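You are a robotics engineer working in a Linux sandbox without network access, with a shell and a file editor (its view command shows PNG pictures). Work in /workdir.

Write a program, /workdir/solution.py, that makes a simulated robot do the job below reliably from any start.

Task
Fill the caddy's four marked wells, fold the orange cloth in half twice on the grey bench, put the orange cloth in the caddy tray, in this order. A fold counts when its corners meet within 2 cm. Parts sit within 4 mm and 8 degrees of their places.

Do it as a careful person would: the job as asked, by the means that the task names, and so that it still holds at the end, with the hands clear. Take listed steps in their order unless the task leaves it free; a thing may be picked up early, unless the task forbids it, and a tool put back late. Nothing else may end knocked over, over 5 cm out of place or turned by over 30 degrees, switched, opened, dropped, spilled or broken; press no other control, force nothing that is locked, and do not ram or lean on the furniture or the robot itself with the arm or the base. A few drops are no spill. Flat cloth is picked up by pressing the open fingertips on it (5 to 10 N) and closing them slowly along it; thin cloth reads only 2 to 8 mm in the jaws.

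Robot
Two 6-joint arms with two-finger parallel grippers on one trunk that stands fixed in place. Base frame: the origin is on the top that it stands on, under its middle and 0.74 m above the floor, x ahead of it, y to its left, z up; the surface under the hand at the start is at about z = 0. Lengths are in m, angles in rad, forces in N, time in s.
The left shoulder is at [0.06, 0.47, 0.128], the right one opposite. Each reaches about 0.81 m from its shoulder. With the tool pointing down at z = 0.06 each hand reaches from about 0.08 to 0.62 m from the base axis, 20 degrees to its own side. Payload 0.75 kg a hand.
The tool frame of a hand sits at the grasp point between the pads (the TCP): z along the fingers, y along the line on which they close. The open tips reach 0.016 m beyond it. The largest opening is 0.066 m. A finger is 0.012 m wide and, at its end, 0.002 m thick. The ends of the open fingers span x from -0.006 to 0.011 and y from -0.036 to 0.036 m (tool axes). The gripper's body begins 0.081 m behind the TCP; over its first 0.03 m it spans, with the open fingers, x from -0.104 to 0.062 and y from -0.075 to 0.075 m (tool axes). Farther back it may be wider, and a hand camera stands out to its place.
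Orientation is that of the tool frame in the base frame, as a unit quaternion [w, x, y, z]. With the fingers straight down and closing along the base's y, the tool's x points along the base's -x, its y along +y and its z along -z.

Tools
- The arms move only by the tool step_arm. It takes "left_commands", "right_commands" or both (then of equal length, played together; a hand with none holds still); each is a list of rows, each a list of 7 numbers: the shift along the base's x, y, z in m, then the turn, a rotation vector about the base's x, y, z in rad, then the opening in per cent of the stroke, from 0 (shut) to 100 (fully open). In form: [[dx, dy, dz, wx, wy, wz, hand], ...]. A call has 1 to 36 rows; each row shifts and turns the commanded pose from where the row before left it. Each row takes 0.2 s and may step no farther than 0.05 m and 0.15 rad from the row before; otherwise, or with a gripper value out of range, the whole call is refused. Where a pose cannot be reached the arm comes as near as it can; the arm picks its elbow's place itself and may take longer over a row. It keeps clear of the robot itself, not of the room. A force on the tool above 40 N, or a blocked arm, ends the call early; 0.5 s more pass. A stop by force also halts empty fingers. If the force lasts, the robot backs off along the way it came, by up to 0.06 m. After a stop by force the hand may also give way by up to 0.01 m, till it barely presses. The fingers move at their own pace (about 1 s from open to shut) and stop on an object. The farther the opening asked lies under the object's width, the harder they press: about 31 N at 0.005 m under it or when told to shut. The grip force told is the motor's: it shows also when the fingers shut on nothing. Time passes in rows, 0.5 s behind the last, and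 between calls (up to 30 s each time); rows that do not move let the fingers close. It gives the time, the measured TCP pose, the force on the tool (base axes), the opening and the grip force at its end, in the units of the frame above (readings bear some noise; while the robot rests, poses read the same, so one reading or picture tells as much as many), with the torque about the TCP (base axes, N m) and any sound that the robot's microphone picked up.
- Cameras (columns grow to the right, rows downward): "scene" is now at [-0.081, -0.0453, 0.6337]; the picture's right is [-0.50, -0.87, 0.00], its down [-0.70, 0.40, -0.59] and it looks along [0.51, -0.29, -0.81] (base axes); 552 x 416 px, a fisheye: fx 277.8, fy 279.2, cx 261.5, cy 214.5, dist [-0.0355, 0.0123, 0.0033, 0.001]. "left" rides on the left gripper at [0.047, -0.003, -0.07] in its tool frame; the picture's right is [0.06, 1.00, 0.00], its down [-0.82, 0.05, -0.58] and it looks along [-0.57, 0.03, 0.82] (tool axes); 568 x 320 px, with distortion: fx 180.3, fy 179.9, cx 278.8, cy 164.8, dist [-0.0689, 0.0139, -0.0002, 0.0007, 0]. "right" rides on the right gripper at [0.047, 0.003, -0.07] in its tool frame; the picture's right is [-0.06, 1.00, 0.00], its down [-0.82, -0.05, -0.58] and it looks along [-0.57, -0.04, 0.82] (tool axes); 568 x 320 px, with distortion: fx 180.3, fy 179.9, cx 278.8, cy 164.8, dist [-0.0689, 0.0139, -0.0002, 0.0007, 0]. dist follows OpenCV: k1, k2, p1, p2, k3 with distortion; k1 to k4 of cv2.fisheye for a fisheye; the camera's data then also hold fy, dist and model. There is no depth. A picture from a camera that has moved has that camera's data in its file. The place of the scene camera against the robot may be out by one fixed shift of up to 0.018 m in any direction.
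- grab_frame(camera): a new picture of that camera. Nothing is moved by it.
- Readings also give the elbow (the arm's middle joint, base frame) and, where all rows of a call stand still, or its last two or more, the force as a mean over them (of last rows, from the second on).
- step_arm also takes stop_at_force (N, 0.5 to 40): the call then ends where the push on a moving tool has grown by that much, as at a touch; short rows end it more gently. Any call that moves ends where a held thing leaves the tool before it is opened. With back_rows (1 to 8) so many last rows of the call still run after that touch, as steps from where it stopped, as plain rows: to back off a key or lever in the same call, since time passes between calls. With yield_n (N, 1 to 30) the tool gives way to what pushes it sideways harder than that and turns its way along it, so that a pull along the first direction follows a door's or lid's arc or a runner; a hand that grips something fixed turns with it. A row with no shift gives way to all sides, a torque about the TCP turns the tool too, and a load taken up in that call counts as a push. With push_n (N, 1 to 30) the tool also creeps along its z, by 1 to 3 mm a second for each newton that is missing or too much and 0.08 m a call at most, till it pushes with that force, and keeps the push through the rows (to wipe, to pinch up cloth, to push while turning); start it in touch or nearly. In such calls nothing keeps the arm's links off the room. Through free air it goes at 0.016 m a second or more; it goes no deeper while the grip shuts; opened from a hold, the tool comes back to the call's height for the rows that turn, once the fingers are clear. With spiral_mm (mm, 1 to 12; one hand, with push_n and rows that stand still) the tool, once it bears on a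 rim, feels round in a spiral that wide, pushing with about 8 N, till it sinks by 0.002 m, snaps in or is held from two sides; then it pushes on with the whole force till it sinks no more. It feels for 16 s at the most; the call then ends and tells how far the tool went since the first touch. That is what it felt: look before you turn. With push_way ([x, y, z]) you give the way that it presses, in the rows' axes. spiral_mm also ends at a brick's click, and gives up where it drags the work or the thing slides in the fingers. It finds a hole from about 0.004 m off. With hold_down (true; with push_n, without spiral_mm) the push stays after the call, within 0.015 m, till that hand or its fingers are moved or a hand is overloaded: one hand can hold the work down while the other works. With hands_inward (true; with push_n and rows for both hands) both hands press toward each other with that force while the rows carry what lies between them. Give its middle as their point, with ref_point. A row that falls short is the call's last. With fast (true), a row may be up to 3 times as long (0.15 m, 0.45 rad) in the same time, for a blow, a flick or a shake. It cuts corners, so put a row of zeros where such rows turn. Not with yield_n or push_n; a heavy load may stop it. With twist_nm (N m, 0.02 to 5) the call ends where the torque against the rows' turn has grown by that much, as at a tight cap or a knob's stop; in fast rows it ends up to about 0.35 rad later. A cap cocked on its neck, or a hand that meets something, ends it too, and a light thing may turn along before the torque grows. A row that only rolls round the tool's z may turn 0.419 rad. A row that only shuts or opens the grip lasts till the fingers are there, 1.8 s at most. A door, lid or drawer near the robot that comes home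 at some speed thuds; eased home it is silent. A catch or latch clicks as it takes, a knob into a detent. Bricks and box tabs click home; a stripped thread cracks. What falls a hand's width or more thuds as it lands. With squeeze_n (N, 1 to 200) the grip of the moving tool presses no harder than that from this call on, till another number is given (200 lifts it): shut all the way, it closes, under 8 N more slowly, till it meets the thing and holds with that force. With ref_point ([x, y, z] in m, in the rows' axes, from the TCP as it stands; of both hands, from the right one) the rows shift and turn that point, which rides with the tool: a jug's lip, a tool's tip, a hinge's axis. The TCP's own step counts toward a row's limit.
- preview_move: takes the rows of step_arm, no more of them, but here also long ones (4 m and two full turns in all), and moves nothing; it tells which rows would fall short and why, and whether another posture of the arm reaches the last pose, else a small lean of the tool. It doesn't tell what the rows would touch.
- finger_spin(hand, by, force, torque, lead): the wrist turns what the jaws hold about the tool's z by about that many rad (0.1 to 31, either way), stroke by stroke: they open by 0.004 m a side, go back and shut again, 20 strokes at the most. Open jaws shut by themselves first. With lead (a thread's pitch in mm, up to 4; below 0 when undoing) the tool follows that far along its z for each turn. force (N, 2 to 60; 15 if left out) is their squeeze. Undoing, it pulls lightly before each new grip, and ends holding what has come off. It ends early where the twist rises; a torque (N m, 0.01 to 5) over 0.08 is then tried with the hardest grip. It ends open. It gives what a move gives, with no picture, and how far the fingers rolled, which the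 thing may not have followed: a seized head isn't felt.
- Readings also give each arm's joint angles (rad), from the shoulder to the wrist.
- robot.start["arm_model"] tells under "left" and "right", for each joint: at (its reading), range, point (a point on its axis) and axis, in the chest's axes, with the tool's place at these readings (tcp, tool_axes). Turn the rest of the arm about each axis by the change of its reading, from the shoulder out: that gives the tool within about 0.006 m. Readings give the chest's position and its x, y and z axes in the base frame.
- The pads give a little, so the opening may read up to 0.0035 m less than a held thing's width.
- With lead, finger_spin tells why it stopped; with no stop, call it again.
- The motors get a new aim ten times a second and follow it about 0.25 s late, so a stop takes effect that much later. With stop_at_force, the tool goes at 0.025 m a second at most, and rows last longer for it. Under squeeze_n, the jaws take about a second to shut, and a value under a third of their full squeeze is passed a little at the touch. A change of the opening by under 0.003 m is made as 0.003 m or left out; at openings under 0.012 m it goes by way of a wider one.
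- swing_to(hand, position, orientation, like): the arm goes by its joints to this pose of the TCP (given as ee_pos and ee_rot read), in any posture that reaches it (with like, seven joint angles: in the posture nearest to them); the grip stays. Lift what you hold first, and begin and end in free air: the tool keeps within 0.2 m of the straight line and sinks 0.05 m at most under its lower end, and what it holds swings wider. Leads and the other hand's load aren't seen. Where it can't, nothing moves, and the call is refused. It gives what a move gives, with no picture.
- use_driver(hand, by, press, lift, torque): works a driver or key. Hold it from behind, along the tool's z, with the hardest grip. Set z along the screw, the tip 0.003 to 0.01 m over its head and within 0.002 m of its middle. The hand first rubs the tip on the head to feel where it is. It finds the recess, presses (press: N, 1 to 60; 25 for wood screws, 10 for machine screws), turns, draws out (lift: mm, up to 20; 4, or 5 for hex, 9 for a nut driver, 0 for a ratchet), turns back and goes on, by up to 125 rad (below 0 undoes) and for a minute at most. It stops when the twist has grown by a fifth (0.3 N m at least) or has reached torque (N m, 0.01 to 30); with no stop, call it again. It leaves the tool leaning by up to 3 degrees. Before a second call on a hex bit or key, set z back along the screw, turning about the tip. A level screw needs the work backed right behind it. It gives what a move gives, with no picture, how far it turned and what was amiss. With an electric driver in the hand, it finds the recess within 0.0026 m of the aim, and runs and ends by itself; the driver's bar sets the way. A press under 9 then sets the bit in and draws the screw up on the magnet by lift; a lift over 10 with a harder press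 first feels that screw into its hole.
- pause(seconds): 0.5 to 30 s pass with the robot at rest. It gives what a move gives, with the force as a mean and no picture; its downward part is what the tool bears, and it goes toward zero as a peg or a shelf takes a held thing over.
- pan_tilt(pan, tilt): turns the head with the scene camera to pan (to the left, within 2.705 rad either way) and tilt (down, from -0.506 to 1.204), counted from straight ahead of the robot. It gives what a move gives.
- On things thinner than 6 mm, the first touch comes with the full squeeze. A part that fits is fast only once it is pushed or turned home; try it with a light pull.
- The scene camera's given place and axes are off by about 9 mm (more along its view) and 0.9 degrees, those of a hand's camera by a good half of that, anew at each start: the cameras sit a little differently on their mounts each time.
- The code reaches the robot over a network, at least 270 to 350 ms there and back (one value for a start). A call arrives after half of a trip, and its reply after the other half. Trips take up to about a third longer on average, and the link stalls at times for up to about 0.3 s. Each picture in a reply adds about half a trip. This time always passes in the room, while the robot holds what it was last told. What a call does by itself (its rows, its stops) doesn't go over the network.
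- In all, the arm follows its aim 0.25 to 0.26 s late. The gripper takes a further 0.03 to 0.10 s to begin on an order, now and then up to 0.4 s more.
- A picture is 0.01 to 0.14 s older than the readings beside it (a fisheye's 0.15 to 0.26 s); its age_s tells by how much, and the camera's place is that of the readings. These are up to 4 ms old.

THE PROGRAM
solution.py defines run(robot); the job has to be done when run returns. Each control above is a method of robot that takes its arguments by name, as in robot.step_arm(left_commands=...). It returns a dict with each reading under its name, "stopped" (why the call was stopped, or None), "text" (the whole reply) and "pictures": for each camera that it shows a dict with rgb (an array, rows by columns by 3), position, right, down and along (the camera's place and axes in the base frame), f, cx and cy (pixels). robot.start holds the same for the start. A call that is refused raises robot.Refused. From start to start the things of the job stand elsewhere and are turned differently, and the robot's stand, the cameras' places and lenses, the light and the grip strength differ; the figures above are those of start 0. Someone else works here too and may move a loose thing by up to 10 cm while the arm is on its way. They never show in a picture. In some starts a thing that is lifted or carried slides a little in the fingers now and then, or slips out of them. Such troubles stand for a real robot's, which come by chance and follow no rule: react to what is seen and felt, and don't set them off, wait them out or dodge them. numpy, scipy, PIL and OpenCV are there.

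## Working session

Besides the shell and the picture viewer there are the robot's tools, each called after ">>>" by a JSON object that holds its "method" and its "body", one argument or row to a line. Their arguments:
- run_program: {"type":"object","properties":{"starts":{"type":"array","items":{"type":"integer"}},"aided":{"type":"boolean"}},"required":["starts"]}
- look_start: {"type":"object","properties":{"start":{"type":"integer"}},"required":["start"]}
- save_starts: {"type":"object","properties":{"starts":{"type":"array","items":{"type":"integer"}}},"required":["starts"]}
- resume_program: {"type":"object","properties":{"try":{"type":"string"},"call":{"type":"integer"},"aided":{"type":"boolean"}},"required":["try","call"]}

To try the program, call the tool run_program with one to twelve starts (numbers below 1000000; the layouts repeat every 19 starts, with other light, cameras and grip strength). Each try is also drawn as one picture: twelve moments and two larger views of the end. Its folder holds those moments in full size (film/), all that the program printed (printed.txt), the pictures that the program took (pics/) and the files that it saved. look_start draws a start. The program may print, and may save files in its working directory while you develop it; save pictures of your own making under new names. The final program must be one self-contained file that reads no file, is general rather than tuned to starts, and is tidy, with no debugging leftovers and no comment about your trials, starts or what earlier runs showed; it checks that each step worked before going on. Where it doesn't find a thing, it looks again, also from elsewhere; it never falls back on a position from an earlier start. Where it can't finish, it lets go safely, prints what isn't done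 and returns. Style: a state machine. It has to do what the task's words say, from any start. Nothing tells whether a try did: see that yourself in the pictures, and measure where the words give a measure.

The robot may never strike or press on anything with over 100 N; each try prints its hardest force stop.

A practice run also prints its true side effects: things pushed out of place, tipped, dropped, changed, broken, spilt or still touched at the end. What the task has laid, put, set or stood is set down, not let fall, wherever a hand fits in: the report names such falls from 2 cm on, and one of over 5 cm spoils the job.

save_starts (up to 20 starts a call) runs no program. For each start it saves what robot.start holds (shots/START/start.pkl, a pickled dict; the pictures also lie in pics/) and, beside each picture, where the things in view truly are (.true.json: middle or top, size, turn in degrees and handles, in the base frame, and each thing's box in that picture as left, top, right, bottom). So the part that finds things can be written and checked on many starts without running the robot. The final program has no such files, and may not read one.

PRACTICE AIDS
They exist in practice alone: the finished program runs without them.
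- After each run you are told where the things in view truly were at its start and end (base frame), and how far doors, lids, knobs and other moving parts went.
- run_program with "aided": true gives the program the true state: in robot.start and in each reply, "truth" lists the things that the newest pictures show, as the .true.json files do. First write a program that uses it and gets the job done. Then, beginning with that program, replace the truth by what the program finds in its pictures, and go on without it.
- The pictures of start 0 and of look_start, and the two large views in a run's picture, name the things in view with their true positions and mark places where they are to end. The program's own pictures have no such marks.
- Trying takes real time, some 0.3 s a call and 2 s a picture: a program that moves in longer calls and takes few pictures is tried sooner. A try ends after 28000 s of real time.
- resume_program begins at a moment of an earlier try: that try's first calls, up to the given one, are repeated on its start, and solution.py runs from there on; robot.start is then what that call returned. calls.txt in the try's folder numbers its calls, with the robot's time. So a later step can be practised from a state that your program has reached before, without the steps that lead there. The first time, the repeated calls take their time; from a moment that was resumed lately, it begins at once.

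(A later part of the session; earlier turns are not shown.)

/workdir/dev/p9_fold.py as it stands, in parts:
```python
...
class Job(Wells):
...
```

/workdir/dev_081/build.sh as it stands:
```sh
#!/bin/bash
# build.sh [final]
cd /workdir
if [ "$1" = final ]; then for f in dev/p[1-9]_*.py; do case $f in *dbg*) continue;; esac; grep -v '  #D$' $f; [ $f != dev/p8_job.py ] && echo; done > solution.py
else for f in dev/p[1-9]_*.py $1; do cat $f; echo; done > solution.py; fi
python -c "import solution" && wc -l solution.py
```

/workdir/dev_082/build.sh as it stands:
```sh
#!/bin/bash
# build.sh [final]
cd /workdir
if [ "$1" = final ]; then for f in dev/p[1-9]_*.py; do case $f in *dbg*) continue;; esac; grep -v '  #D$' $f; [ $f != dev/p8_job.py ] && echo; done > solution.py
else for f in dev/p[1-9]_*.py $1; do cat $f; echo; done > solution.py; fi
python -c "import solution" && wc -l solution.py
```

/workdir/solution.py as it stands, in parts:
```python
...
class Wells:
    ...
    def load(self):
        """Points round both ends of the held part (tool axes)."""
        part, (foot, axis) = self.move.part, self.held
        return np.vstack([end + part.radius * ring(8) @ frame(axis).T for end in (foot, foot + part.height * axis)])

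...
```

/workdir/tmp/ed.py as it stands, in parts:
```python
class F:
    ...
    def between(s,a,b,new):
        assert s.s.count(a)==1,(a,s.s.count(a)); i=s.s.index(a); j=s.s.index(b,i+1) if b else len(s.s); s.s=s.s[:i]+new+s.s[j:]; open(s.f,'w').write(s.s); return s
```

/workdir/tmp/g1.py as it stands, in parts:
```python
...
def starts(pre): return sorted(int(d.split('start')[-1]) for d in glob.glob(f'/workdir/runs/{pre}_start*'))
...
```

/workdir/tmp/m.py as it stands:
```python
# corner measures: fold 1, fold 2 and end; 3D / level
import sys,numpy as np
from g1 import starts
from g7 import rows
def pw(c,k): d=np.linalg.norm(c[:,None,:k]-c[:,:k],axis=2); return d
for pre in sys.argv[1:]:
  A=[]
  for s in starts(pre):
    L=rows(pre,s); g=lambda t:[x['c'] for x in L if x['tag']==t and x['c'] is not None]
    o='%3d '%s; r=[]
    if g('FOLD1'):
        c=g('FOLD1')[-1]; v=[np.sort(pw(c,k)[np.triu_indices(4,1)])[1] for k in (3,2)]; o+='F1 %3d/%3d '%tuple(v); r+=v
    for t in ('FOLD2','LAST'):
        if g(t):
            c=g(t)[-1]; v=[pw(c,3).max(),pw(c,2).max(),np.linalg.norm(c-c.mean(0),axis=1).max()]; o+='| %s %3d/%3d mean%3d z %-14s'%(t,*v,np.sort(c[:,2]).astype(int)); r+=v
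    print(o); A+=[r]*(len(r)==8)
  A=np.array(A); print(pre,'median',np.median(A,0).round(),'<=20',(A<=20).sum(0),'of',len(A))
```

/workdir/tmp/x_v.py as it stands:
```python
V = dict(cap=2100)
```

```bash
cd /workdir; cat > tmp/mkv.py <<'E'
# mkv.py 'V dict source' starts...
import sys,pickle,numpy as np
t=[]
for i,s in enumerate(map(int,sys.argv[2:])):
    r=pickle.load(open(f'/workdir/shots/{s}/start.pkl','rb')); t.append(([round(float(x),3) for x in [*r['left_ee_pos'],*r['right_ee_pos']]],i))
open('/workdir/tmp/x_v.py','w').write(f'V = {sys.argv[1]}\nV["ks"] = {t}\n')
E
python - <<'E'
exec(open('/workdir/tmp/ed.py').read())
f=F('p9')
f.between('    V["k"] = ','    Job(robot)','''    V["k"] = min(V.get("ks", [(0, 0)]), key=lambda e: np.abs(np.r_[robot.start["left_ee_pos"], robot.start["right_ee_pos"]] - e[0]).sum())[1]  #D
''')
E
python tmp/mkv.py 'dict(cap=2100, crimp=(0.015, 0.021), stow=(((-0.12, 0.042), (-0.03, 0.04), (0.06, 0.025), (0.06, 0.014), (0.042, 0.014)), ((-0.12, 0.065), (-0.02, 0.075), (0.06, 0.05), (0.06, 0.014), (0.042, 0.014))))' 0 5 8 11 12 15 18 2 4 6 1 16; dev/build.sh tmp/x_v.py; tail -12 solution.py | cut -c1-200; sed -n '/def lay_half/,/def lift_strip/p' dev/p9_fold.py
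```

```text
2182 solution.py
        T("LAST")  #D
        self.report()


def run(robot):
    robot = Spy(robot)  #D
    V["k"] = min(V.get("ks", [(0, 0)]), key=lambda e: np.abs(np.r_[robot.start["left_ee_pos"], robot.start["right_ee_pos"]] - e[0]).sum())[1]  #D
    Job(robot).run()

V = dict(cap=2100, crimp=(0.015, 0.021), stow=(((-0.12, 0.042), (-0.03, 0.04), (0.06, 0.025), (0.06, 0.014), (0.042, 0.014)), ((-0.12, 0.065), (-0.02, 0.075), (0.06, 0.05), (0.06, 0.014), (0.042, 0.01
V["ks"] = [([0.351, 0.027, 0.212, 0.382, -0.401, 0.24], 0), ([0.328, 0.128, 0.24, 0.299, -0.188, 0.288], 1), ([0.332, 0.119, 0.212, 0.324, -0.141, 0.255], 2), ([0.336, 0.108, 0.212, 0.31, -0.168, 0.27

    def lay_half(self):
        """Lays the hanging cloth's lower half on the bench, and looks whether its corners have come to lie flat."""
        self.carry_edge(self.hold, HANG, 0.035, rest=6)
        self.check_hold(HANDS)
        T("hang")  #D
        self.carry_edge(self.hold, TRAIL, 0.02)
        T("short"); log("  tips", [self.arms.point(h, TIP) for h in HANDS])  #D
        self.check_hold(HANDS)
        self.guess_targets(self.hold.along, SIDE)
        square = self.see_targets(0.06)
        square &= self.near_targets(LANDING[0], 0.045)
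        return self.close_fold if square or self.tries["lift"] > 2 else self.spread_cloth

    def aim_fold(self):
        """The hold at whose origin the fingertips have to let go for the held corners to meet the lower ones.

        The strip may trail askew from the hands; these then have to arrive as their own mirror image."""
        (origin, along, span), (left, right) = self.hold, self.targets.values()
        if self.creases:
            along = way(np.clip(2 * bearing((left + right) / 2 - origin) - bearing(along), -0.27, 0.27))
        else:
            along = unit(np.cross(right - left, UP))
        across = left_of(along)
        by_left = left - (self.insets["left"] + span / 2) * across
        by_right = right + (self.insets["right"] + span / 2) * across
        middle = by_left if self.creases else (by_left + by_right) / 2
        log("AIM", (1000 * middle).round(), round(np.degrees(bearing(along))))  #D
        return Hold(middle + ASIDE[len(self.creases)] * across - UNROLL * along, along, span)

    def near_targets(self, station, reach):
        """Brings the held edge to a station on its way down, and looks at the lower half again, as it may slide."""
        distance, height, pitch = station
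        self.carry_edge(self.aim_fold(), [(distance + 0.004 * len(self.creases), height, pitch)], 0.012, trust=1.0)
        T("high"); log("  tips", [self.arms.point(h, TIP) for h in HANDS])  #D
        self.check_hold(HANDS)
        return self.see_targets(reach)

    def close_fold(self):
        """Lays the held corners on those of the lower half."""
        self.near_targets(LANDING[1], 0.03)
        hold = self.aim_fold()
        self.creases.append(-hold.along)
        self.lay_edge(hold, LANDING[-1:])
        T("FOLD%d" % len(self.creases)); [snap(self.arms.look(h), "w") for h in HANDS]  #D
        if V.get("stop") == len(self.creases): return None  #D
        return self.survey_cloth

    def lift_strip(self):
```

>>> {"method": "run_program", "body": {
  "starts": [0,5,8,11,12,15,18,2,4,6,1,16],
  "aided": true
}}

```text
start 0: the program ran to its end; ended at 553 s after 310 calls; force stops 0; side effects: none; picture: runs/083_start0/film.png
truly, at the start (base frame, m): teal caddy middle [0.366, -0.29, 0.014], turned 100.0 degrees; small spray bottle middle [0.309, -0.127, 0.05], turned 103.0 degrees; lens brush middle [0.147, -0.05, 0.048], turned -56.0 degrees; swab tube middle [0.412, -0.039, 0.04], turned 85.0 degrees; air duster can middle [0.234, -0.057, 0.05], turned -129.0 degrees; orange cloth middle [0.376, 0.066, 0.02], its own corners [[0.321, 0.141, 0.009], [0.358, 0.075, 0.003], [0.33, 0.041, 0.01], [0.476, 0.121, 0.001]], 26% lying open; grey bench top [0.341, -0.125, 0.0], turned -90.0 degrees; caddy tray top [0.393, -0.285, 0.004], turned 100.0 degrees; grey panel meter middle [0.406, -0.46, 0.021], turned -90.0 degrees; white panel meter middle [0.326, -0.46, 0.021], turned -90.0 degrees; black panel meter middle [0.246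, -0.46, 0.021], turned -90.0 degrees; red mushroom head middle [0.364, -0.538, 0.013], turned -90.0 degrees; black pointer knob middle [0.298, -0.538, 0.01], turned -90.0 degrees; yellow stop collar middle [0.441, -0.543, 0.005], turned -90.0 degrees; blue pointer knob middle [0.237, -0.538, 0.01], turned -90.0 degrees; yellow patch lead middle [0.326, 0.334, 0.003]
truly, at the end (base frame, m): teal caddy middle [0.366, -0.29, 0.014], turned 100.0 degrees; small spray bottle middle [0.283, -0.379, 0.054], turned 139.0 degrees; lens brush middle [0.273, -0.332, 0.052], turned -58.0 degrees; swab tube middle [0.266, -0.285, 0.044], turned 166.0 degrees; air duster can middle [0.257, -0.235, 0.054], turned 167.0 degrees; orange cloth middle [0.385, -0.308, 0.01], its own corners [[0.447, -0.241, 0.023], [0.434, -0.232, 0.021], [0.441, -0.241, 0.006], [0.435, -0.238, 0.006]], 27% lying open; grey bench top [0.341, -0.125, 0.0], turned -90.0 degrees; caddy tray top [0.393, -0.285, 0.004], turned 100.0 degrees; black panel meter middle [0.246, -0.46, 0.021], turned -90.0 degrees; white panel meter middle [0.326, -0.46, 0.021], turned -90.0 degrees; purple network plug middle [0.217, 0.469, 0.007], turned 0.0 degrees; blue pointer knob middle [0.237, -0.538, 0.01], turned -90.0 degrees; purple network plug middle [0.259, 0.469, 0.007], turned 0.0 degrees; green network plug middle [0.217, 0.551, 0.007], turned 180.0 degrees; black pointer knob middle [0.298, -0.538, 0.01], turned -90.0 degrees; green network plug middle [0.259, 0.551, 0.007], turned 180.0 degrees
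Done.

start 5: the program ran to its end; ended at 786 s after 421 calls; force stops 0; side effects: none; picture: runs/083_start5/film.png
truly, at the start (base frame, m): teal caddy middle [0.449, -0.206, 0.014], turned -92.0 degrees; small spray bottle middle [0.387, -0.007, 0.05], turned 25.0 degrees; lens brush middle [0.494, -0.052, 0.048], turned 148.0 degrees; swab tube middle [0.448, 0.084, 0.04], turned 126.0 degrees; air duster can middle [0.182, -0.18, 0.05], turned -43.0 degrees; orange cloth middle [0.29, 0.153, 0.018], its own corners [[0.251, 0.25, 0.025], [0.272, 0.165, 0.001], [0.245, 0.1, 0.018], [0.325, 0.253, 0.001]], 28% lying open; grey bench top [0.341, -0.025, 0.0], turned -90.0 degrees; caddy tray top [0.422, -0.205, 0.004], turned -92.0 degrees; white panel meter middle [0.326, -0.36, 0.021], turned -90.0 degrees; black panel meter middle [0.246, -0.36, 0.021], turned -90.0 degrees; grey panel meter middle [0.406, -0.36, 0.021], turned -90.0 degrees; black pointer knob middle [0.298, -0.438, 0.01], turned -90.0 degrees; red mushroom head middle [0.364, -0.438, 0.013], turned -90.0 degrees; blue pointer knob middle [0.237, -0.438, 0.01], turned -90.0 degrees; yellow patch lead middle [0.325, 0.434, 0.003]; purple patch lead middle [0.237, 0.434, 0.003]
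truly, at the end (base frame, m): teal caddy middle [0.449, -0.206, 0.014], turned -92.0 degrees; small spray bottle middle [0.552, -0.136, 0.054], turned -7.0 degrees; lens brush middle [0.548, -0.186, 0.052], turned 168.0 degrees; swab tube middle [0.546, -0.23, 0.044], turned 107.0 degrees; air duster can middle [0.544, -0.283, 0.054], turned -55.0 degrees; orange cloth middle [0.411, -0.213, 0.012], its own corners [[0.471, -0.173, 0.025], [0.485, -0.151, 0.005], [0.479, -0.142, 0.019], [0.479, -0.172, 0.008]], 25% lying open; grey bench top [0.341, -0.025, 0.0], turned -90.0 degrees; caddy tray top [0.422, -0.205, 0.004], turned -92.0 degrees; blue pointer knob middle [0.237, -0.438, 0.01], turned -90.0 degrees; black pointer knob middle [0.298, -0.438, 0.01], turned -90.0 degrees; purple network plug middle [0.217, 0.57, 0.007], turned 0.0 degrees; purple network plug middle [0.259, 0.57, 0.007], turned 0.0 degrees; purple patch lead middle [0.237, 0.434, 0.003]; black panel meter middle [0.246, -0.36, 0.021], turned -90.0 degrees; yellow network plug middle [0.305, 0.57, 0.007], turned 0.0 degrees; red mushroom head middle [0.364, -0.438, 0.013], turned -90.0 degrees
Done.

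start 8: the program ran to its end; ended at 760 s after 398 calls; force stops 0; side effects: none; picture: runs/083_start8/film.png
truly, at the start (base frame, m): teal caddy middle [0.395, -0.206, 0.014], turned -97.0 degrees; small spray bottle middle [0.299, -0.041, 0.05], turned 88.0 degrees; lens brush middle [0.39, 0.0, 0.048], turned -51.0 degrees; swab tube middle [0.166, 0.062, 0.04], turned -85.0 degrees; air duster can middle [0.127, -0.084, 0.05], turned -85.0 degrees; orange cloth middle [0.338, 0.104, 0.019], its own corners [[0.278, 0.169, 0.011], [0.325, 0.106, 0.003], [0.297, 0.051, 0.008], [0.402, 0.195, 0.001]], 28% lying open; grey bench top [0.341, -0.025, 0.0], turned -90.0 degrees; caddy tray top [0.368, -0.203, 0.004], turned -97.0 degrees; white panel meter middle [0.326, -0.36, 0.021], turned -90.0 degrees; black panel meter middle [0.246, -0.36, 0.021], turned -90.0 degrees; grey panel meter middle [0.406, -0.36, 0.021], turned -90.0 degrees; yellow patch lead middle [0.325, 0.434, 0.003]; red mushroom head middle [0.364, -0.438, 0.013], turned -90.0 degrees; purple patch lead middle [0.237, 0.434, 0.003]; black pointer knob middle [0.298, -0.438, 0.01], turned -90.0 degrees; blue pointer knob middle [0.237, -0.438, 0.01], turned -90.0 degrees
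truly, at the end (base frame, m): teal caddy middle [0.395, -0.206, 0.014], turned -97.0 degrees; small spray bottle middle [0.502, -0.145, 0.054], turned 42.0 degrees; lens brush middle [0.495, -0.194, 0.052], turned -79.0 degrees; swab tube middle [0.49, -0.239, 0.044], turned -119.0 degrees; air duster can middle [0.483, -0.29, 0.054], turned -108.0 degrees; orange cloth middle [0.364, -0.224, 0.013], its own corners [[0.442, -0.181, 0.007], [0.438, -0.172, 0.005], [0.421, -0.159, 0.009], [0.438, -0.183, 0.005]], 23% lying open; grey bench top [0.341, -0.025, 0.0], turned -90.0 degrees; caddy tray top [0.368, -0.203, 0.004], turned -97.0 degrees; blue pointer knob middle [0.237, -0.438, 0.01], turned -90.0 degrees; black pointer knob middle [0.298, -0.438, 0.01], turned -90.0 degrees; black panel meter middle [0.246, -0.36, 0.021], turned -90.0 degrees; purple network plug middle [0.217, 0.57, 0.007], turned 0.0 degrees; purple network plug middle [0.259, 0.57, 0.007], turned 0.0 degrees; purple patch lead middle [0.237, 0.434, 0.003]; red mushroom head middle [0.364, -0.438, 0.013], turned -90.0 degrees; white panel meter middle [0.326, -0.36, 0.021], turned -90.0 degrees
Done.

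start 11: the program ran to its end; ended at 721 s after 382 calls; force stops 0; side effects: none; picture: runs/083_start11/film.png
truly, at the start (base frame, m): teal caddy middle [0.283, -0.191, 0.014], turned -82.0 degrees; small spray bottle middle [0.184, 0.095, 0.05], turned -57.0 degrees; lens brush middle [0.475, 0.086, 0.048], turned -14.0 degrees; swab tube middle [0.483, -0.113, 0.04], turned -50.0 degrees; air duster can middle [0.363, -0.024, 0.05], turned -63.0 degrees; orange cloth middle [0.363, 0.191, 0.02], its own corners [[0.298, 0.259, 0.015], [0.345, 0.192, 0.001], [0.309, 0.155, 0.001], [0.442, 0.245, 0.001]], 24% lying open; grey bench top [0.341, -0.025, 0.0], turned -90.0 degrees; caddy tray top [0.256, -0.195, 0.004], turned -82.0 degrees; white panel meter middle [0.326, -0.36, 0.021], turned -90.0 degrees; black panel meter middle [0.246, -0.36, 0.021], turned -90.0 degrees; grey panel meter middle [0.406, -0.36, 0.021], turned -90.0 degrees; black pointer knob middle [0.298, -0.438, 0.01], turned -90.0 degrees; red mushroom head middle [0.364, -0.438, 0.013], turned -90.0 degrees; yellow patch lead middle [0.325, 0.434, 0.003]; blue pointer knob middle [0.237, -0.438, 0.01], turned -90.0 degrees; purple patch lead middle [0.237, 0.434, 0.003]
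truly, at the end (base frame, m): teal caddy middle [0.283, -0.191, 0.014], turned -82.0 degrees; small spray bottle middle [0.371, -0.104, 0.054], turned -98.0 degrees; lens brush middle [0.377, -0.153, 0.052], turned -29.0 degrees; swab tube middle [0.384, -0.198, 0.044], turned -3.0 degrees; air duster can middle [0.391, -0.249, 0.054], turned 5.0 degrees; orange cloth middle [0.257, -0.226, 0.016], its own corners [[0.308, -0.151, 0.023], [0.276, -0.161, 0.029], [0.319, -0.178, 0.009], [0.306, -0.158, 0.015]], 22% lying open; grey bench top [0.341, -0.025, 0.0], turned -90.0 degrees; caddy tray top [0.256, -0.194, 0.004], turned -82.0 degrees; blue pointer knob middle [0.237, -0.438, 0.01], turned -90.0 degrees; black pointer knob middle [0.298, -0.438, 0.01], turned -90.0 degrees; black panel meter middle [0.246, -0.36, 0.021], turned -90.0 degrees; purple network plug middle [0.217, 0.57, 0.007], turned 0.0 degrees; purple network plug middle [0.259, 0.57, 0.007], turned 0.0 degrees; purple patch lead middle [0.237, 0.434, 0.003]; white panel meter middle [0.326, -0.36, 0.021], turned -90.0 degrees; red mushroom head middle [0.364, -0.438, 0.013], turned -90.0 degrees
Done.

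start 12: the program ran to its end; ended at 748 s after 388 calls; force stops 0; side effects: none; picture: runs/083_start12/film.png
truly, at the start (base frame, m): teal caddy middle [0.333, -0.15, 0.014], turned -88.0 degrees; small spray bottle middle [0.425, 0.03, 0.05], turned 118.0 degrees; lens brush middle [0.367, 0.043, 0.048], turned 144.0 degrees; swab tube middle [0.267, 0.153, 0.04], turned 179.0 degrees; air duster can middle [0.295, 0.084, 0.05], turned 105.0 degrees; orange cloth middle [0.363, 0.211, 0.019], its own corners [[0.293, 0.271, 0.013], [0.349, 0.213, 0.001], [0.311, 0.169, 0.011], [0.437, 0.275, 0.003]], 24% lying open; grey bench top [0.341, 0.025, 0.0], turned -90.0 degrees; caddy tray top [0.305, -0.151, 0.004], turned -88.0 degrees; black panel meter middle [0.246, -0.31, 0.021], turned -90.0 degrees; white panel meter middle [0.326, -0.31, 0.021], turned -90.0 degrees; grey panel meter middle [0.406, -0.31, 0.021], turned -90.0 degrees; yellow patch lead middle [0.325, 0.484, 0.003]; purple patch lead middle [0.237, 0.484, 0.003]; black pointer knob middle [0.298, -0.388, 0.01], turned -90.0 degrees; blue pointer knob middle [0.237, -0.388, 0.01], turned -90.0 degrees; red mushroom head middle [0.364, -0.388, 0.013], turned -90.0 degrees
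truly, at the end (base frame, m): teal caddy middle [0.333, -0.15, 0.014], turned -88.0 degrees; small spray bottle middle [0.429, -0.074, 0.054], turned 83.0 degrees; lens brush middle [0.43, -0.123, 0.052], turned 166.0 degrees; swab tube middle [0.433, -0.168, 0.044], turned 138.0 degrees; air duster can middle [0.434, -0.22, 0.054], turned 116.0 degrees; orange cloth middle [0.307, -0.174, 0.012], its own corners [[0.374, -0.107, 0.011], [0.374, -0.112, 0.005], [0.364, -0.101, 0.005], [0.309, -0.11, 0.022]], 23% lying open; grey bench top [0.341, 0.025, 0.0], turned -90.0 degrees; caddy tray top [0.306, -0.151, 0.004], turned -88.0 degrees; purple patch lead middle [0.237, 0.484, 0.003]; blue pointer knob middle [0.237, -0.388, 0.01], turned -90.0 degrees; black pointer knob middle [0.298, -0.388, 0.01], turned -90.0 degrees; yellow patch lead middle [0.325, 0.484, 0.003]; red mushroom head middle [0.364, -0.388, 0.013], turned -90.0 degrees; black panel meter middle [0.246, -0.31, 0.021], turned -90.0 degrees; purple network plug middle [0.217, 0.62, 0.007], turned 0.0 degrees; purple network plug middle [0.259, 0.62, 0.007], turned 0.0 degrees
Done.

start 15: the program ran to its end; ended at 619 s after 321 calls; force stops 0; side effects: none; picture: runs/083_start15/film.png
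truly, at the start (base frame, m): teal caddy middle [0.395, -0.271, 0.014], turned -77.0 degrees; small spray bottle middle [0.394, -0.099, 0.05], turned 68.0 degrees; lens brush middle [0.18, -0.262, 0.048], turned 64.0 degrees; swab tube middle [0.214, -0.124, 0.04], turned 91.0 degrees; air duster can middle [0.206, -0.189, 0.05], turned 176.0 degrees; orange cloth middle [0.371, 0.09, 0.018], its own corners [[0.28, 0.131, 0.017], [0.322, 0.093, 0.001], [0.361, 0.042, 0.017], [0.425, 0.198, 0.001]], 32% lying open; grey bench top [0.341, -0.125, 0.0], turned -90.0 degrees; caddy tray top [0.368, -0.277, 0.004], turned -77.0 degrees; yellow network plug middle [0.347, 0.469, 0.007], turned 0.0 degrees; yellow network plug middle [0.305, 0.469, 0.007], turned 0.0 degrees; red network plug middle [0.347, 0.551, 0.007], turned -180.0 degrees; patch chart middle [0.615, 0.51, 0.133], turned -90.0 degrees; red network plug middle [0.305, 0.551, 0.007], turned -180.0 degrees; white panel meter middle [0.326, -0.46, 0.021], turned -90.0 degrees; purple network plug middle [0.259, 0.469, 0.007], turned 0.0 degrees; black panel meter middle [0.246, -0.46, 0.021], turned -90.0 degrees
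truly, at the end (base frame, m): teal caddy middle [0.395, -0.271, 0.014], turned -77.0 degrees; small spray bottle middle [0.475, -0.175, 0.054], turned 56.0 degrees; lens brush middle [0.487, -0.211, 0.076], turned 74.0 degrees; swab tube middle [0.496, -0.268, 0.044], turned 120.0 degrees; air duster can middle [0.507, -0.318, 0.054], turned -167.0 degrees; orange cloth middle [0.362, -0.288, 0.011], its own corners [[0.4, -0.204, 0.005], [0.403, -0.22, 0.01], [0.43, -0.222, 0.005], [0.406, -0.221, 0.007]], 27% lying open; grey bench top [0.341, -0.125, 0.0], turned -90.0 degrees; caddy tray top [0.368, -0.277, 0.004], turned -77.0 degrees; black panel meter middle [0.246, -0.46, 0.021], turned -90.0 degrees; white panel meter middle [0.326, -0.46, 0.021], turned -90.0 degrees; purple network plug middle [0.217, 0.469, 0.007], turned 0.0 degrees; blue pointer knob middle [0.237, -0.538, 0.01], turned -90.0 degrees; purple network plug middle [0.259, 0.469, 0.007], turned 0.0 degrees; green network plug middle [0.217, 0.551, 0.007], turned 180.0 degrees; black pointer knob middle [0.298, -0.538, 0.01], turned -90.0 degrees; green network plug middle [0.259, 0.551, 0.007], turned 180.0 degrees
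Done.

start 18: the program ran to its end; ended at 1265 s after 642 calls; force stops 3, the hardest at 40 N; side effects: kit caddy is still touched; picture: runs/083_start18/film.png
truly, at the start (base frame, m): teal caddy middle [0.418, -0.303, 0.014], turned -83.0 degrees; small spray bottle middle [0.182, -0.139, 0.05], turned -121.0 degrees; lens brush middle [0.274, -0.12, 0.048], turned -148.0 degrees; swab tube middle [0.417, -0.109, 0.04], turned 39.0 degrees; air duster can middle [0.213, -0.027, 0.05], turned -125.0 degrees; orange cloth middle [0.394, 0.078, 0.018], its own corners [[0.297, 0.093, 0.021], [0.359, 0.062, 0.003], [0.386, 0.014, 0.01], [0.4, 0.172, 0.001]], 29% lying open; grey bench top [0.341, -0.125, 0.0], turned -90.0 degrees; caddy tray top [0.39, -0.306, 0.004], turned -83.0 degrees; white panel meter middle [0.326, -0.46, 0.021], turned -90.0 degrees; grey panel meter middle [0.406, -0.46, 0.021], turned -90.0 degrees; black panel meter middle [0.246, -0.46, 0.021], turned -90.0 degrees; yellow patch lead middle [0.326, 0.334, 0.003]; purple patch lead middle [0.238, 0.334, 0.003]; red mushroom head middle [0.364, -0.538, 0.013], turned -90.0 degrees; black pointer knob middle [0.298, -0.538, 0.01], turned -90.0 degrees; blue pointer knob middle [0.237, -0.538, 0.01], turned -90.0 degrees
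truly, at the end (base frame, m): teal caddy middle [0.275, -0.415, 0.076], turned 109.0 degrees; small spray bottle middle [0.214, -0.513, 0.132], turned 28.0 degrees; lens brush middle [0.359, -0.336, 0.059], turned 20.0 degrees; swab tube middle [0.182, -0.424, 0.122], turned -98.0 degrees; air duster can middle [0.167, -0.373, 0.131], turned 68.0 degrees; orange cloth middle [0.223, 0.051, 0.006], its own corners [[0.23, 0.126, 0.002], [0.212, 0.128, 0.001], [0.168, 0.141, 0.004], [0.191, 0.11, 0.001]], 29% lying open; grey bench top [0.341, -0.125, 0.0], turned -90.0 degrees; caddy tray top [0.299, -0.407, 0.061], turned 109.0 degrees; black panel meter middle [0.246, -0.46, 0.021], turned -90.0 degrees; purple network plug middle [0.217, 0.47, 0.007], turned 0.0 degrees; purple network plug middle [0.259, 0.47, 0.007], turned 0.0 degrees; green network plug middle [0.217, 0.551, 0.007], turned -180.0 degrees; green network plug middle [0.259, 0.551, 0.007], turned -180.0 degrees; yellow network plug middle [0.305, 0.47, 0.007], turned 0.0 degrees; black pointer knob middle [0.298, -0.538, 0.01], turned -90.0 degrees; red network plug middle [0.305, 0.551, 0.007], turned -180.0 degrees
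Not done: the cloth is not folded twice; the cloth is not in the tray

start 2: the program ran to its end; ended at 687 s after 370 calls; force stops 0; side effects: none; picture: runs/083_start2/film.png
truly, at the start (base frame, m): teal caddy middle [0.348, -0.215, 0.014], turned -91.0 degrees; small spray bottle middle [0.213, 0.121, 0.05], turned -128.0 degrees; lens brush middle [0.494, -0.028, 0.048], turned 159.0 degrees; swab tube middle [0.298, -0.034, 0.04], turned 46.0 degrees; air duster can middle [0.218, -0.021, 0.05], turned -30.0 degrees; orange cloth middle [0.363, 0.215, 0.019], its own corners [[0.291, 0.273, 0.012], [0.35, 0.22, 0.001], [0.323, 0.176, 0.025], [0.419, 0.305, 0.001]], 29% lying open; grey bench top [0.341, -0.025, 0.0], turned -90.0 degrees; caddy tray top [0.321, -0.214, 0.004], turned -91.0 degrees; white panel meter middle [0.326, -0.36, 0.021], turned -90.0 degrees; black panel meter middle [0.246, -0.36, 0.021], turned -90.0 degrees; grey panel meter middle [0.406, -0.36, 0.021], turned -90.0 degrees; yellow patch lead middle [0.325, 0.434, 0.003]; red mushroom head middle [0.364, -0.438, 0.013], turned -90.0 degrees; black pointer knob middle [0.298, -0.438, 0.01], turned -90.0 degrees; purple patch lead middle [0.237, 0.434, 0.003]; blue pointer knob middle [0.237, -0.438, 0.01], turned -90.0 degrees
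truly, at the end (base frame, m): teal caddy middle [0.348, -0.215, 0.014], turned -91.0 degrees; small spray bottle middle [0.447, -0.141, 0.054], turned -130.0 degrees; lens brush middle [0.447, -0.191, 0.052], turned 159.0 degrees; swab tube middle [0.446, -0.237, 0.044], turned 26.0 degrees; air duster can middle [0.446, -0.288, 0.054], turned -44.0 degrees; orange cloth middle [0.303, -0.238, 0.01], its own corners [[0.373, -0.169, 0.011], [0.347, -0.183, 0.025], [0.376, -0.186, 0.005], [0.378, -0.183, 0.006]], 25% lying open; grey bench top [0.341, -0.025, 0.0], turned -90.0 degrees; caddy tray top [0.321, -0.214, 0.004], turned -91.0 degrees; blue pointer knob middle [0.237, -0.438, 0.01], turned -90.0 degrees; black pointer knob middle [0.298, -0.438, 0.01], turned -90.0 degrees; black panel meter middle [0.246, -0.36, 0.021], turned -90.0 degrees; purple network plug middle [0.217, 0.57, 0.007], turned 0.0 degrees; purple patch lead middle [0.237, 0.434, 0.003]; purple network plug middle [0.259, 0.57, 0.007], turned 0.0 degrees; red mushroom head middle [0.364, -0.438, 0.013], turned -90.0 degrees; white panel meter middle [0.326, -0.36, 0.021], turned -90.0 degrees
Done.

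start 4: the program ran to its end; ended at 589 s after 329 calls; force stops 0; side effects: none; picture: runs/083_start4/film.png
truly, at the start (base frame, m): teal caddy middle [0.451, -0.165, 0.014], turned -95.0 degrees; small spray bottle middle [0.354, 0.017, 0.05], turned -80.0 degrees; lens brush middle [0.122, 0.057, 0.048], turned -86.0 degrees; swab tube middle [0.27, -0.082, 0.04], turned 108.0 degrees; air duster can middle [0.193, -0.052, 0.05], turned -31.0 degrees; orange cloth middle [0.366, 0.173, 0.019], its own corners [[0.302, 0.259, 0.037], [0.348, 0.176, 0.001], [0.317, 0.125, 0.022], [0.415, 0.273, 0.001]], 30% lying open; grey bench top [0.341, -0.025, 0.0], turned -90.0 degrees; caddy tray top [0.423, -0.163, 0.004], turned -95.0 degrees; white panel meter middle [0.326, -0.36, 0.021], turned -90.0 degrees; black panel meter middle [0.246, -0.36, 0.021], turned -90.0 degrees; grey panel meter middle [0.406, -0.36, 0.021], turned -90.0 degrees; yellow patch lead middle [0.326, 0.434, 0.003]; red mushroom head middle [0.364, -0.438, 0.013], turned -90.0 degrees; black pointer knob middle [0.298, -0.438, 0.01], turned -90.0 degrees; purple patch lead middle [0.238, 0.434, 0.003]; blue pointer knob middle [0.237, -0.438, 0.01], turned -90.0 degrees
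truly, at the end (base frame, m): teal caddy middle [0.451, -0.165, 0.014], turned -95.0 degrees; small spray bottle middle [0.555, -0.099, 0.054], turned -103.0 degrees; lens brush middle [0.552, -0.148, 0.052], turned -148.0 degrees; swab tube middle [0.548, -0.193, 0.044], turned 54.0 degrees; air duster can middle [0.543, -0.245, 0.054], turned -44.0 degrees; orange cloth middle [0.411, -0.177, 0.013], its own corners [[0.466, -0.125, 0.005], [0.455, -0.129, 0.005], [0.453, -0.089, 0.015], [0.476, -0.105, 0.012]], 25% lying open; grey bench top [0.341, -0.025, 0.0], turned -90.0 degrees; caddy tray top [0.423, -0.162, 0.004], turned -95.0 degrees; blue pointer knob middle [0.237, -0.438, 0.01], turned -90.0 degrees; black pointer knob middle [0.298, -0.438, 0.01], turned -90.0 degrees; purple network plug middle [0.217, 0.569, 0.007], turned 0.0 degrees; purple network plug middle [0.259, 0.569, 0.007], turned 0.0 degrees; black panel meter middle [0.246, -0.36, 0.021], turned -90.0 degrees; purple patch lead middle [0.238, 0.434, 0.003]; yellow network plug middle [0.305, 0.569, 0.007], turned 0.0 degrees; red mushroom head middle [0.364, -0.438, 0.013], turned -90.0 degrees
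Done.

start 6: the program ran to its end; ended at 620 s after 337 calls; force stops 0; side effects: none; picture: runs/083_start6/film.png
truly, at the start (base frame, m): teal caddy middle [0.351, -0.202, 0.014], turned -87.0 degrees; small spray bottle middle [0.246, 0.113, 0.05], turned -42.0 degrees; lens brush middle [0.192, -0.036, 0.048], turned 141.0 degrees; swab tube middle [0.257, 0.042, 0.04], turned 126.0 degrees; air duster can middle [0.351, -0.013, 0.05], turned -143.0 degrees; orange cloth middle [0.371, 0.163, 0.02], its own corners [[0.313, 0.24, 0.009], [0.35, 0.162, 0.001], [0.325, 0.119, 0.01], [0.447, 0.228, 0.001]], 27% lying open; grey bench top [0.341, -0.025, 0.0], turned -90.0 degrees; caddy tray top [0.323, -0.204, 0.004], turned -87.0 degrees; grey panel meter middle [0.406, -0.36, 0.021], turned -90.0 degrees; white panel meter middle [0.326, -0.36, 0.021], turned -90.0 degrees; black panel meter middle [0.246, -0.36, 0.021], turned -90.0 degrees; red mushroom head middle [0.364, -0.438, 0.013], turned -90.0 degrees; black pointer knob middle [0.298, -0.438, 0.01], turned -90.0 degrees; yellow stop collar middle [0.441, -0.443, 0.005], turned -90.0 degrees; blue pointer knob middle [0.237, -0.438, 0.01], turned -90.0 degrees; yellow patch lead middle [0.326, 0.434, 0.003]
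truly, at the end (base frame, m): teal caddy middle [0.351, -0.202, 0.014], turned -87.0 degrees; small spray bottle middle [0.445, -0.124, 0.054], turned -83.0 degrees; lens brush middle [0.449, -0.173, 0.052], turned 140.0 degrees; swab tube middle [0.451, -0.218, 0.044], turned 115.0 degrees; air duster can middle [0.452, -0.271, 0.054], turned -139.0 degrees; orange cloth middle [0.317, -0.221, 0.011], its own corners [[0.374, -0.14, 0.01], [0.388, -0.159, 0.017], [0.371, -0.158, 0.006], [0.373, -0.16, 0.005]], 26% lying open; grey bench top [0.341, -0.025, 0.0], turned -90.0 degrees; caddy tray top [0.323, -0.204, 0.004], turned -87.0 degrees; blue pointer knob middle [0.237, -0.438, 0.01], turned -90.0 degrees; black pointer knob middle [0.298, -0.438, 0.01], turned -90.0 degrees; black panel meter middle [0.246, -0.36, 0.021], turned -90.0 degrees; purple network plug middle [0.217, 0.569, 0.007], turned 0.0 degrees; purple patch lead middle [0.238, 0.434, 0.003]; red mushroom head middle [0.364, -0.438, 0.013], turned -90.0 degrees; white panel meter middle [0.326, -0.36, 0.021], turned -90.0 degrees; purple network plug middle [0.259, 0.569, 0.007], turned 0.0 degrees
Done.

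start 1: the program ran to its end; ended at 676 s after 354 calls; force stops 1, the hardest at 40 N; side effects: none; picture: runs/083_start1/film.png
truly, at the start (base frame, m): teal caddy middle [0.331, -0.209, 0.014], turned -90.0 degrees; small spray bottle middle [0.506, -0.073, 0.05], turned 97.0 degrees; lens brush middle [0.165, 0.079, 0.048], turned -91.0 degrees; swab tube middle [0.363, 0.021, 0.04], turned -113.0 degrees; air duster can middle [0.18, -0.006, 0.05], turned 16.0 degrees; orange cloth middle [0.342, 0.165, 0.018], its own corners [[0.298, 0.245, 0.008], [0.333, 0.169, 0.001], [0.292, 0.124, 0.022], [0.395, 0.254, 0.001]], 27% lying open; grey bench top [0.341, -0.025, 0.0], turned -90.0 degrees; caddy tray top [0.303, -0.209, 0.004], turned -90.0 degrees; white panel meter middle [0.326, -0.36, 0.021], turned -90.0 degrees; black panel meter middle [0.246, -0.36, 0.021], turned -90.0 degrees; grey panel meter middle [0.406, -0.36, 0.021], turned -90.0 degrees; red mushroom head middle [0.364, -0.438, 0.013], turned -90.0 degrees; black pointer knob middle [0.298, -0.438, 0.01], turned -90.0 degrees; blue pointer knob middle [0.237, -0.438, 0.01], turned -90.0 degrees; yellow stop collar middle [0.441, -0.443, 0.005], turned -90.0 degrees; yellow patch lead middle [0.326, 0.434, 0.003]
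truly, at the end (base frame, m): teal caddy middle [0.331, -0.209, 0.014], turned -90.0 degrees; small spray bottle middle [0.43, -0.135, 0.054], turned 132.0 degrees; lens brush middle [0.429, -0.184, 0.052], turned -42.0 degrees; swab tube middle [0.429, -0.23, 0.044], turned -162.0 degrees; air duster can middle [0.429, -0.282, 0.054], turned 2.0 degrees; orange cloth middle [0.3, -0.241, 0.014], its own corners [[0.362, -0.178, 0.015], [0.368, -0.185, 0.017], [0.367, -0.19, 0.014], [0.368, -0.191, 0.005]], 22% lying open; grey bench top [0.341, -0.025, 0.0], turned -90.0 degrees; caddy tray top [0.303, -0.209, 0.004], turned -90.0 degrees; blue pointer knob middle [0.237, -0.438, 0.01], turned -90.0 degrees; black pointer knob middle [0.298, -0.438, 0.01], turned -90.0 degrees; black panel meter middle [0.246, -0.36, 0.021], turned -90.0 degrees; purple network plug middle [0.217, 0.569, 0.007], turned 0.0 degrees; purple patch lead middle [0.238, 0.434, 0.003]; red mushroom head middle [0.364, -0.438, 0.013], turned -90.0 degrees; purple network plug middle [0.259, 0.569, 0.007], turned 0.0 degrees; white panel meter middle [0.326, -0.36, 0.021], turned -90.0 degrees
Done.

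start 16: the program ran to its end; ended at 748 s after 416 calls; force stops 0; side effects: none; picture: runs/083_start16/film.png
truly, at the start (base frame, m): teal caddy middle [0.321, -0.179, 0.014], turned -85.0 degrees; small spray bottle middle [0.227, 0.073, 0.05], turned 87.0 degrees; lens brush middle [0.358, -0.008, 0.048], turned -159.0 degrees; swab tube middle [0.427, -0.011, 0.04], turned 175.0 degrees; air duster can middle [0.141, -0.033, 0.05], turned -3.0 degrees; orange cloth middle [0.388, 0.184, 0.019], its own corners [[0.3, 0.239, 0.022], [0.367, 0.189, 0.001], [0.359, 0.126, 0.012], [0.447, 0.275, 0.001]], 29% lying open; grey bench top [0.341, -0.025, 0.0], turned -90.0 degrees; caddy tray top [0.294, -0.181, 0.004], turned -85.0 degrees; grey panel meter middle [0.406, -0.36, 0.021], turned -90.0 degrees; white panel meter middle [0.326, -0.36, 0.021], turned -90.0 degrees; black panel meter middle [0.246, -0.36, 0.021], turned -90.0 degrees; red mushroom head middle [0.364, -0.438, 0.013], turned -90.0 degrees; black pointer knob middle [0.298, -0.438, 0.01], turned -90.0 degrees; yellow stop collar middle [0.441, -0.443, 0.005], turned -90.0 degrees; blue pointer knob middle [0.237, -0.438, 0.01], turned -90.0 degrees; yellow patch lead middle [0.326, 0.434, 0.003]
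truly, at the end (base frame, m): teal caddy middle [0.321, -0.179, 0.014], turned -85.0 degrees; small spray bottle middle [0.415, -0.096, 0.054], turned 37.0 degrees; lens brush middle [0.417, -0.146, 0.052], turned -126.0 degrees; swab tube middle [0.42, -0.191, 0.044], turned -129.0 degrees; air duster can middle [0.426, -0.244, 0.054], turned -18.0 degrees; orange cloth middle [0.293, -0.192, 0.015], its own corners [[0.282, -0.135, 0.019], [0.261, -0.207, 0.011], [0.368, -0.133, 0.005], [0.375, -0.128, 0.005]], 24% lying open; grey bench top [0.341, -0.025, 0.0], turned -90.0 degrees; caddy tray top [0.294, -0.181, 0.004], turned -85.0 degrees; blue pointer knob middle [0.237, -0.438, 0.01], turned -90.0 degrees; black pointer knob middle [0.298, -0.438, 0.01], turned -90.0 degrees; black panel meter middle [0.246, -0.36, 0.021], turned -90.0 degrees; purple network plug middle [0.217, 0.569, 0.007], turned 0.0 degrees; purple patch lead middle [0.238, 0.434, 0.003]; purple network plug middle [0.259, 0.569, 0.007], turned 0.0 degrees; red mushroom head middle [0.364, -0.438, 0.013], turned -90.0 degrees; white panel meter middle [0.326, -0.36, 0.021], turned -90.0 degrees
Done.
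```

```bash
cd /workdir/tmp; python m.py 083; python q.py 083 | sed -E 's/low([012])\/[^ ]*/low\1/g' | cut -c1-330; grep -nE "== STATE|STOP|SETBACK|UNWIND" ../runs/083_start18/log.txt | awk '/STOP|SETBACK|UNWIND/{print prev; print} {prev=$0}' | cut -c1-220 | head -40
```

```text
  0 F1  18/ 18 | FOLD2  22/ 15 mean 13 z [ 2  2 15 19] | LAST  21/ 15 mean 12 z [ 6  6 21 23] 
  1 F1  15/ 13 | FOLD2  17/ 15 mean  9 z [ 1  8  9 14] | LAST  17/ 14 mean  9 z [ 5 14 15 17] 
  2 F1  23/ 22 | FOLD2  40/ 33 mean 28 z [ 2  3  4 26] | LAST  36/ 31 mean 25 z [ 5  6 11 25] 
  4 F1  18/ 18 | FOLD2  23/ 23 mean 16 z [ 2  3  9 17] | LAST  41/ 40 mean 25 z [ 5  5 12 15] 
  5 F1  15/ 11 | FOLD2  38/ 29 mean 23 z [ 1  3  5 26] | LAST  32/ 32 mean 18 z [ 5  8 19 25] 
  6 F1  12/  7 | FOLD2  19/ 19 mean 11 z [1 4 7 9]     | LAST  24/ 23 mean 14 z [ 5  6 10 17] 
  8 F1  18/ 16 | FOLD2  23/ 22 mean 15 z [ 5  5  6 10] | LAST  30/ 30 mean 20 z [5 5 7 9]     
 11 F1  34/ 33 | FOLD2  35/ 31 mean 24 z [ 1  5 10 27] | LAST  50/ 46 mean 28 z [ 9 15 23 29] 
 12 F1  13/ 12 | FOLD2  39/ 34 mean 26 z [ 1  1 11 20] | LAST  67/ 65 mean 47 z [ 5  5 11 22] 
 15 F1  18/ 16 | FOLD2  29/ 29 mean 18 z [1 1 3 4]     | LAST  34/ 34 mean 20 z [ 5  5  7 10] 
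 16 F1  54/ 54 | FOLD2 128/127 mean 79 z [ 2  3  8 17] | LAST 138/138 mean 82 z [ 5  5 11 19] 
 18 F1  24/ 23 | FOLD2  48/ 48 mean 25 z [1 1 1 9]     | LAST  63/ 63 mean 35 z [1 1 2 4]     
083 median [18. 17. 33. 30. 21. 36. 34. 23.] <=20 [8 8 2 3 6 1 2 4] of 12
--0: #114 A0.26 dragF #128 A0.35 dragN #142 A0.46 #157 PINCH232 spread #175 A0.99 #190 PINCH211 low1 low1 low1 #213 **FOLD1[11,18] #218 A0.5 turn-94[ #227 A0.5 [11,17] #244 PINCH81 bare0.0 low1 low1 low1 #272 **FOLD2[6,13,15,16,18,22] #277 A0.26 turn5[ #286 A0.27 [6,13,15,16,18,21] #298 CARRY #307 **END[6,15,16,18,18,21]
--1: #109 A0.3 dragF #123 A0.36 dragN #137 A0.51 #152 PINCH225 spread #170 A1.05 #186 PINCH211 low0 low0 spread #211 A1.04 #226 PINCH213 low0 low1 low1 #249 **FOLD1[13,15] #254 A0.54 turn-83[ #263 A0.54 [13,15] #279 PINCH82 bare0.0 low1 low1 low1 #306 **FOLD2[6,8,10,11,14,17] #311 A0.28 #323!!the lower half of the cloth has stay
--2: #128 A0.32 dragF #142 A0.34 dragN #156 A0.52 dragF #169 A0.54 dragN #180 A0.77 #195 PINCH222 spread #212 A1.08 #227 PINCH214 low1 low1 low1 #250 **FOLD1[3,22] #255 A0.57 turn-84[ #264 A0.55 [3,22] #280 PINCH76 bare0.18 #282!!a layer of the cloth has stayed behind #297 A0.55 #314 PINCH74 bare0.0 low1 low1 low1 #341 **FOLD2[4
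--4: #120 A0.31 dragF #134 A0.51 dragN #145 A0.72 #160 PINCH216 spread #179 A1.01 #195 PINCH211 low1 low1 low1 #218 **FOLD1[13,18] #223 A0.52 turn-83[ #232 A0.51 [13,18] #248 PINCH75 bare0.0 low1 low1 low1 #275 **FOLD2[6,14,18,23,23,23] #280 A0.27 turn-7[ #289 A0.27 [8,12,19,23,23,24] #301 CARRY #310 **END[11,13,17,22,24,33] #31
--5: #151 A0.29 dragF #165 A0.39 dragN #179 A0.42 dragF #193 A0.44 dragN #207 A0.44 #223 PINCH157 spread #240 A0.68 dragF #251 A0.71 #267 PINCH186 spread #284 A0.91 #300 PINCH214 low0 low1 low1 #323 **FOLD1[13,15] #328 A0.5 turn-83[ #337 A0.47 [13,16] #353 PINCH63 bare0.0 low1 low1 low1 #383 **FOLD2[17,22,29,30,33,38] #388 A0.26
--6: #125 A0.28 dragF #139 A0.53 dragN #153 A0.43 dragF #166 A0.71 #181 PINCH220 spread #199 A0.96 #218 PINCH209 low1 low1 low1 #241 **FOLD1[8,12] #246 A0.49 turn-88[ #255 A0.48 [8,12] #271 PINCH72 bare0.0 low0 low1 low1 #299 **FOLD2[7,8,9,11,15,19] #304 A0.26 turn-5[ #313 A0.26 [5,8,9,12,16,20] #325 CARRY #334 **END[3,18,19,20,
--8: #152 A0.29 dragF #166 A0.79 dragN #180 A0.66 dragF #191 A0.74 #206 PINCH222 spread #224 A1.01 #239 PINCH223 low0 low1 spread #264 A1.01 #280 PINCH230 low0 low1 low1 #302 **FOLD1[16,18] #307 A0.51 turn-86[ #316 A0.52 [16,17] #332 PINCH78 bare0.0 low1 low1 low1 #360 **FOLD2[4,8,11,17,22,23] #365 A0.27 turn-12[ #374 A0.28 [5,7
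--11: #141 A0.28 dragF #155 A0.5 dragN #169 A0.51 dragF #183 A0.66 #199 PINCH218 spread #216 A1.03 #231 PINCH225 low1 low1 low1 #253 **FOLD1[22,34] #258 A0.54 turn-89[ #267 A0.53 [22,34] #282 PINCH71 bare0.0 low1 low1 low1 #310 **FOLD2[11,24,26,33,34,35] #315 A0.27 turn-5[ #324 A0.27 [12,25,27,32,34,34] #336!!the lower half of t
--12: #126!!the wells cannot be made out #172 A0.29 dragF #186 A0.33 dragN #200 A0.31 dragF #214 A0.43 dragN #228 A0.48 #243 PINCH227 spread #261 A1.08 #277 PINCH224 low1 low1 low1 #299 **FOLD1[10,13] #304 A0.56 turn-95[ #313 A0.56 [9,13] #329 PINCH65 bare0.0 low1 low1 low1 #359 **FOLD2[10,11,11,34,34,39] #364 A0.28 #376 CARRY #
--15: #125 A0.33 dragF #139 A0.54 dragN #153 A0.72 #168 PINCH220 spread #186 A1.02 #201 PINCH221 low1 low1 low1 #224 **FOLD1[10,18] #229 A0.56 turn-90[ #238 A0.53 [9,19] #254 PINCH78 bare0.0 low1 low1 low1 #282 **FOLD2[8,12,15,20,26,29] #287 A0.28 turn4[ #296 A0.28 [8,12,14,19,26,29] #309 CARRY #318 **END[4,17,18,24,27,34]
--16: #142 A0.3 dragF #156 A0.43 dragN #170 A0.5 #188 PINCH221 spread #207 A0.99 #222 PINCH215 #225!!the cloth is not in the fingers #229 A0.98 #244 PINCH216 #247!!the cloth is not in the fingers #251 A0.99 #267!!stopped in row 3 (right hand): the held thing left #273 A0.97 #288 PINCH207 low0 low1 low1 #311 **FOLD1[7,54] #316 A0
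--18: #133 A0.31 dragF #147 A0.41 dragN #161 A0.79 #176 PINCH223 spread #195 A0.96 #210 PINCH211 spread #228 A0.98 #243 PINCH216 low1 low1 low1 #257!!stopped in row 1 (left hand): the held thing left  spread #274 A0.52 #289 PINCH212 spread #293!!stopped in row 7 (right hand): the force on the to spread #296!!stopped in row 6 (ri
604:#251 == STATE close_fold 481.9 air duster
625:#257 STOP stopped in row 1 (left hand): the held thing left the tool; the commanded pose is now the measured one
625:#257 STOP stopped in row 1 (left hand): the held thing left the tool; the commanded pose is now the measured one
626:#257 SETBACK stopped in row 1 (left hand): the held thing left the tool; the commanded pose is now the measured one
725:#290 == STATE spread_cloth 557.9 air duster
730:#293 STOP stopped in row 7 (right hand): the force on the tool passed its limit at 40 N (the readings are from after the stop); the commanded pose is now the measured one
730:#293 STOP stopped in row 7 (right hand): the force on the tool passed its limit at 40 N (the readings are from after the stop); the commanded pose is now the measured one
731:#293 SETBACK stopped in row 7 (right hand): the force on the tool passed its limit at 40 N (the readings are from after the stop); the commanded pose is now the measured one
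733:#293 == STATE spread_cloth 568.6 air duster
738:#296 STOP stopped in row 6 (right hand): the force on the tool passed its limit at 40 N (the readings are from after the stop); the commanded pose is now the measured one
738:#296 STOP stopped in row 6 (right hand): the force on the tool passed its limit at 40 N (the readings are from after the stop); the commanded pose is now the measured one
739:#296 SETBACK stopped in row 6 (right hand): the force on the tool passed its limit at 40 N (the readings are from after the stop); the commanded pose is now the measured one
893:#350 == STATE spread_cloth 684.8 air duster
908:#356 STOP stopped in row 2 (left hand): the force on the tool passed its limit at 40 N (the readings are from after the stop); the commanded pose is now the measured one
908:#356 STOP stopped in row 2 (left hand): the force on the tool passed its limit at 40 N (the readings are from after the stop); the commanded pose is now the measured one
909:#356 SETBACK stopped in row 2 (left hand): the force on the tool passed its limit at 40 N (the readings are from after the stop); the commanded pose is now the measured one
```

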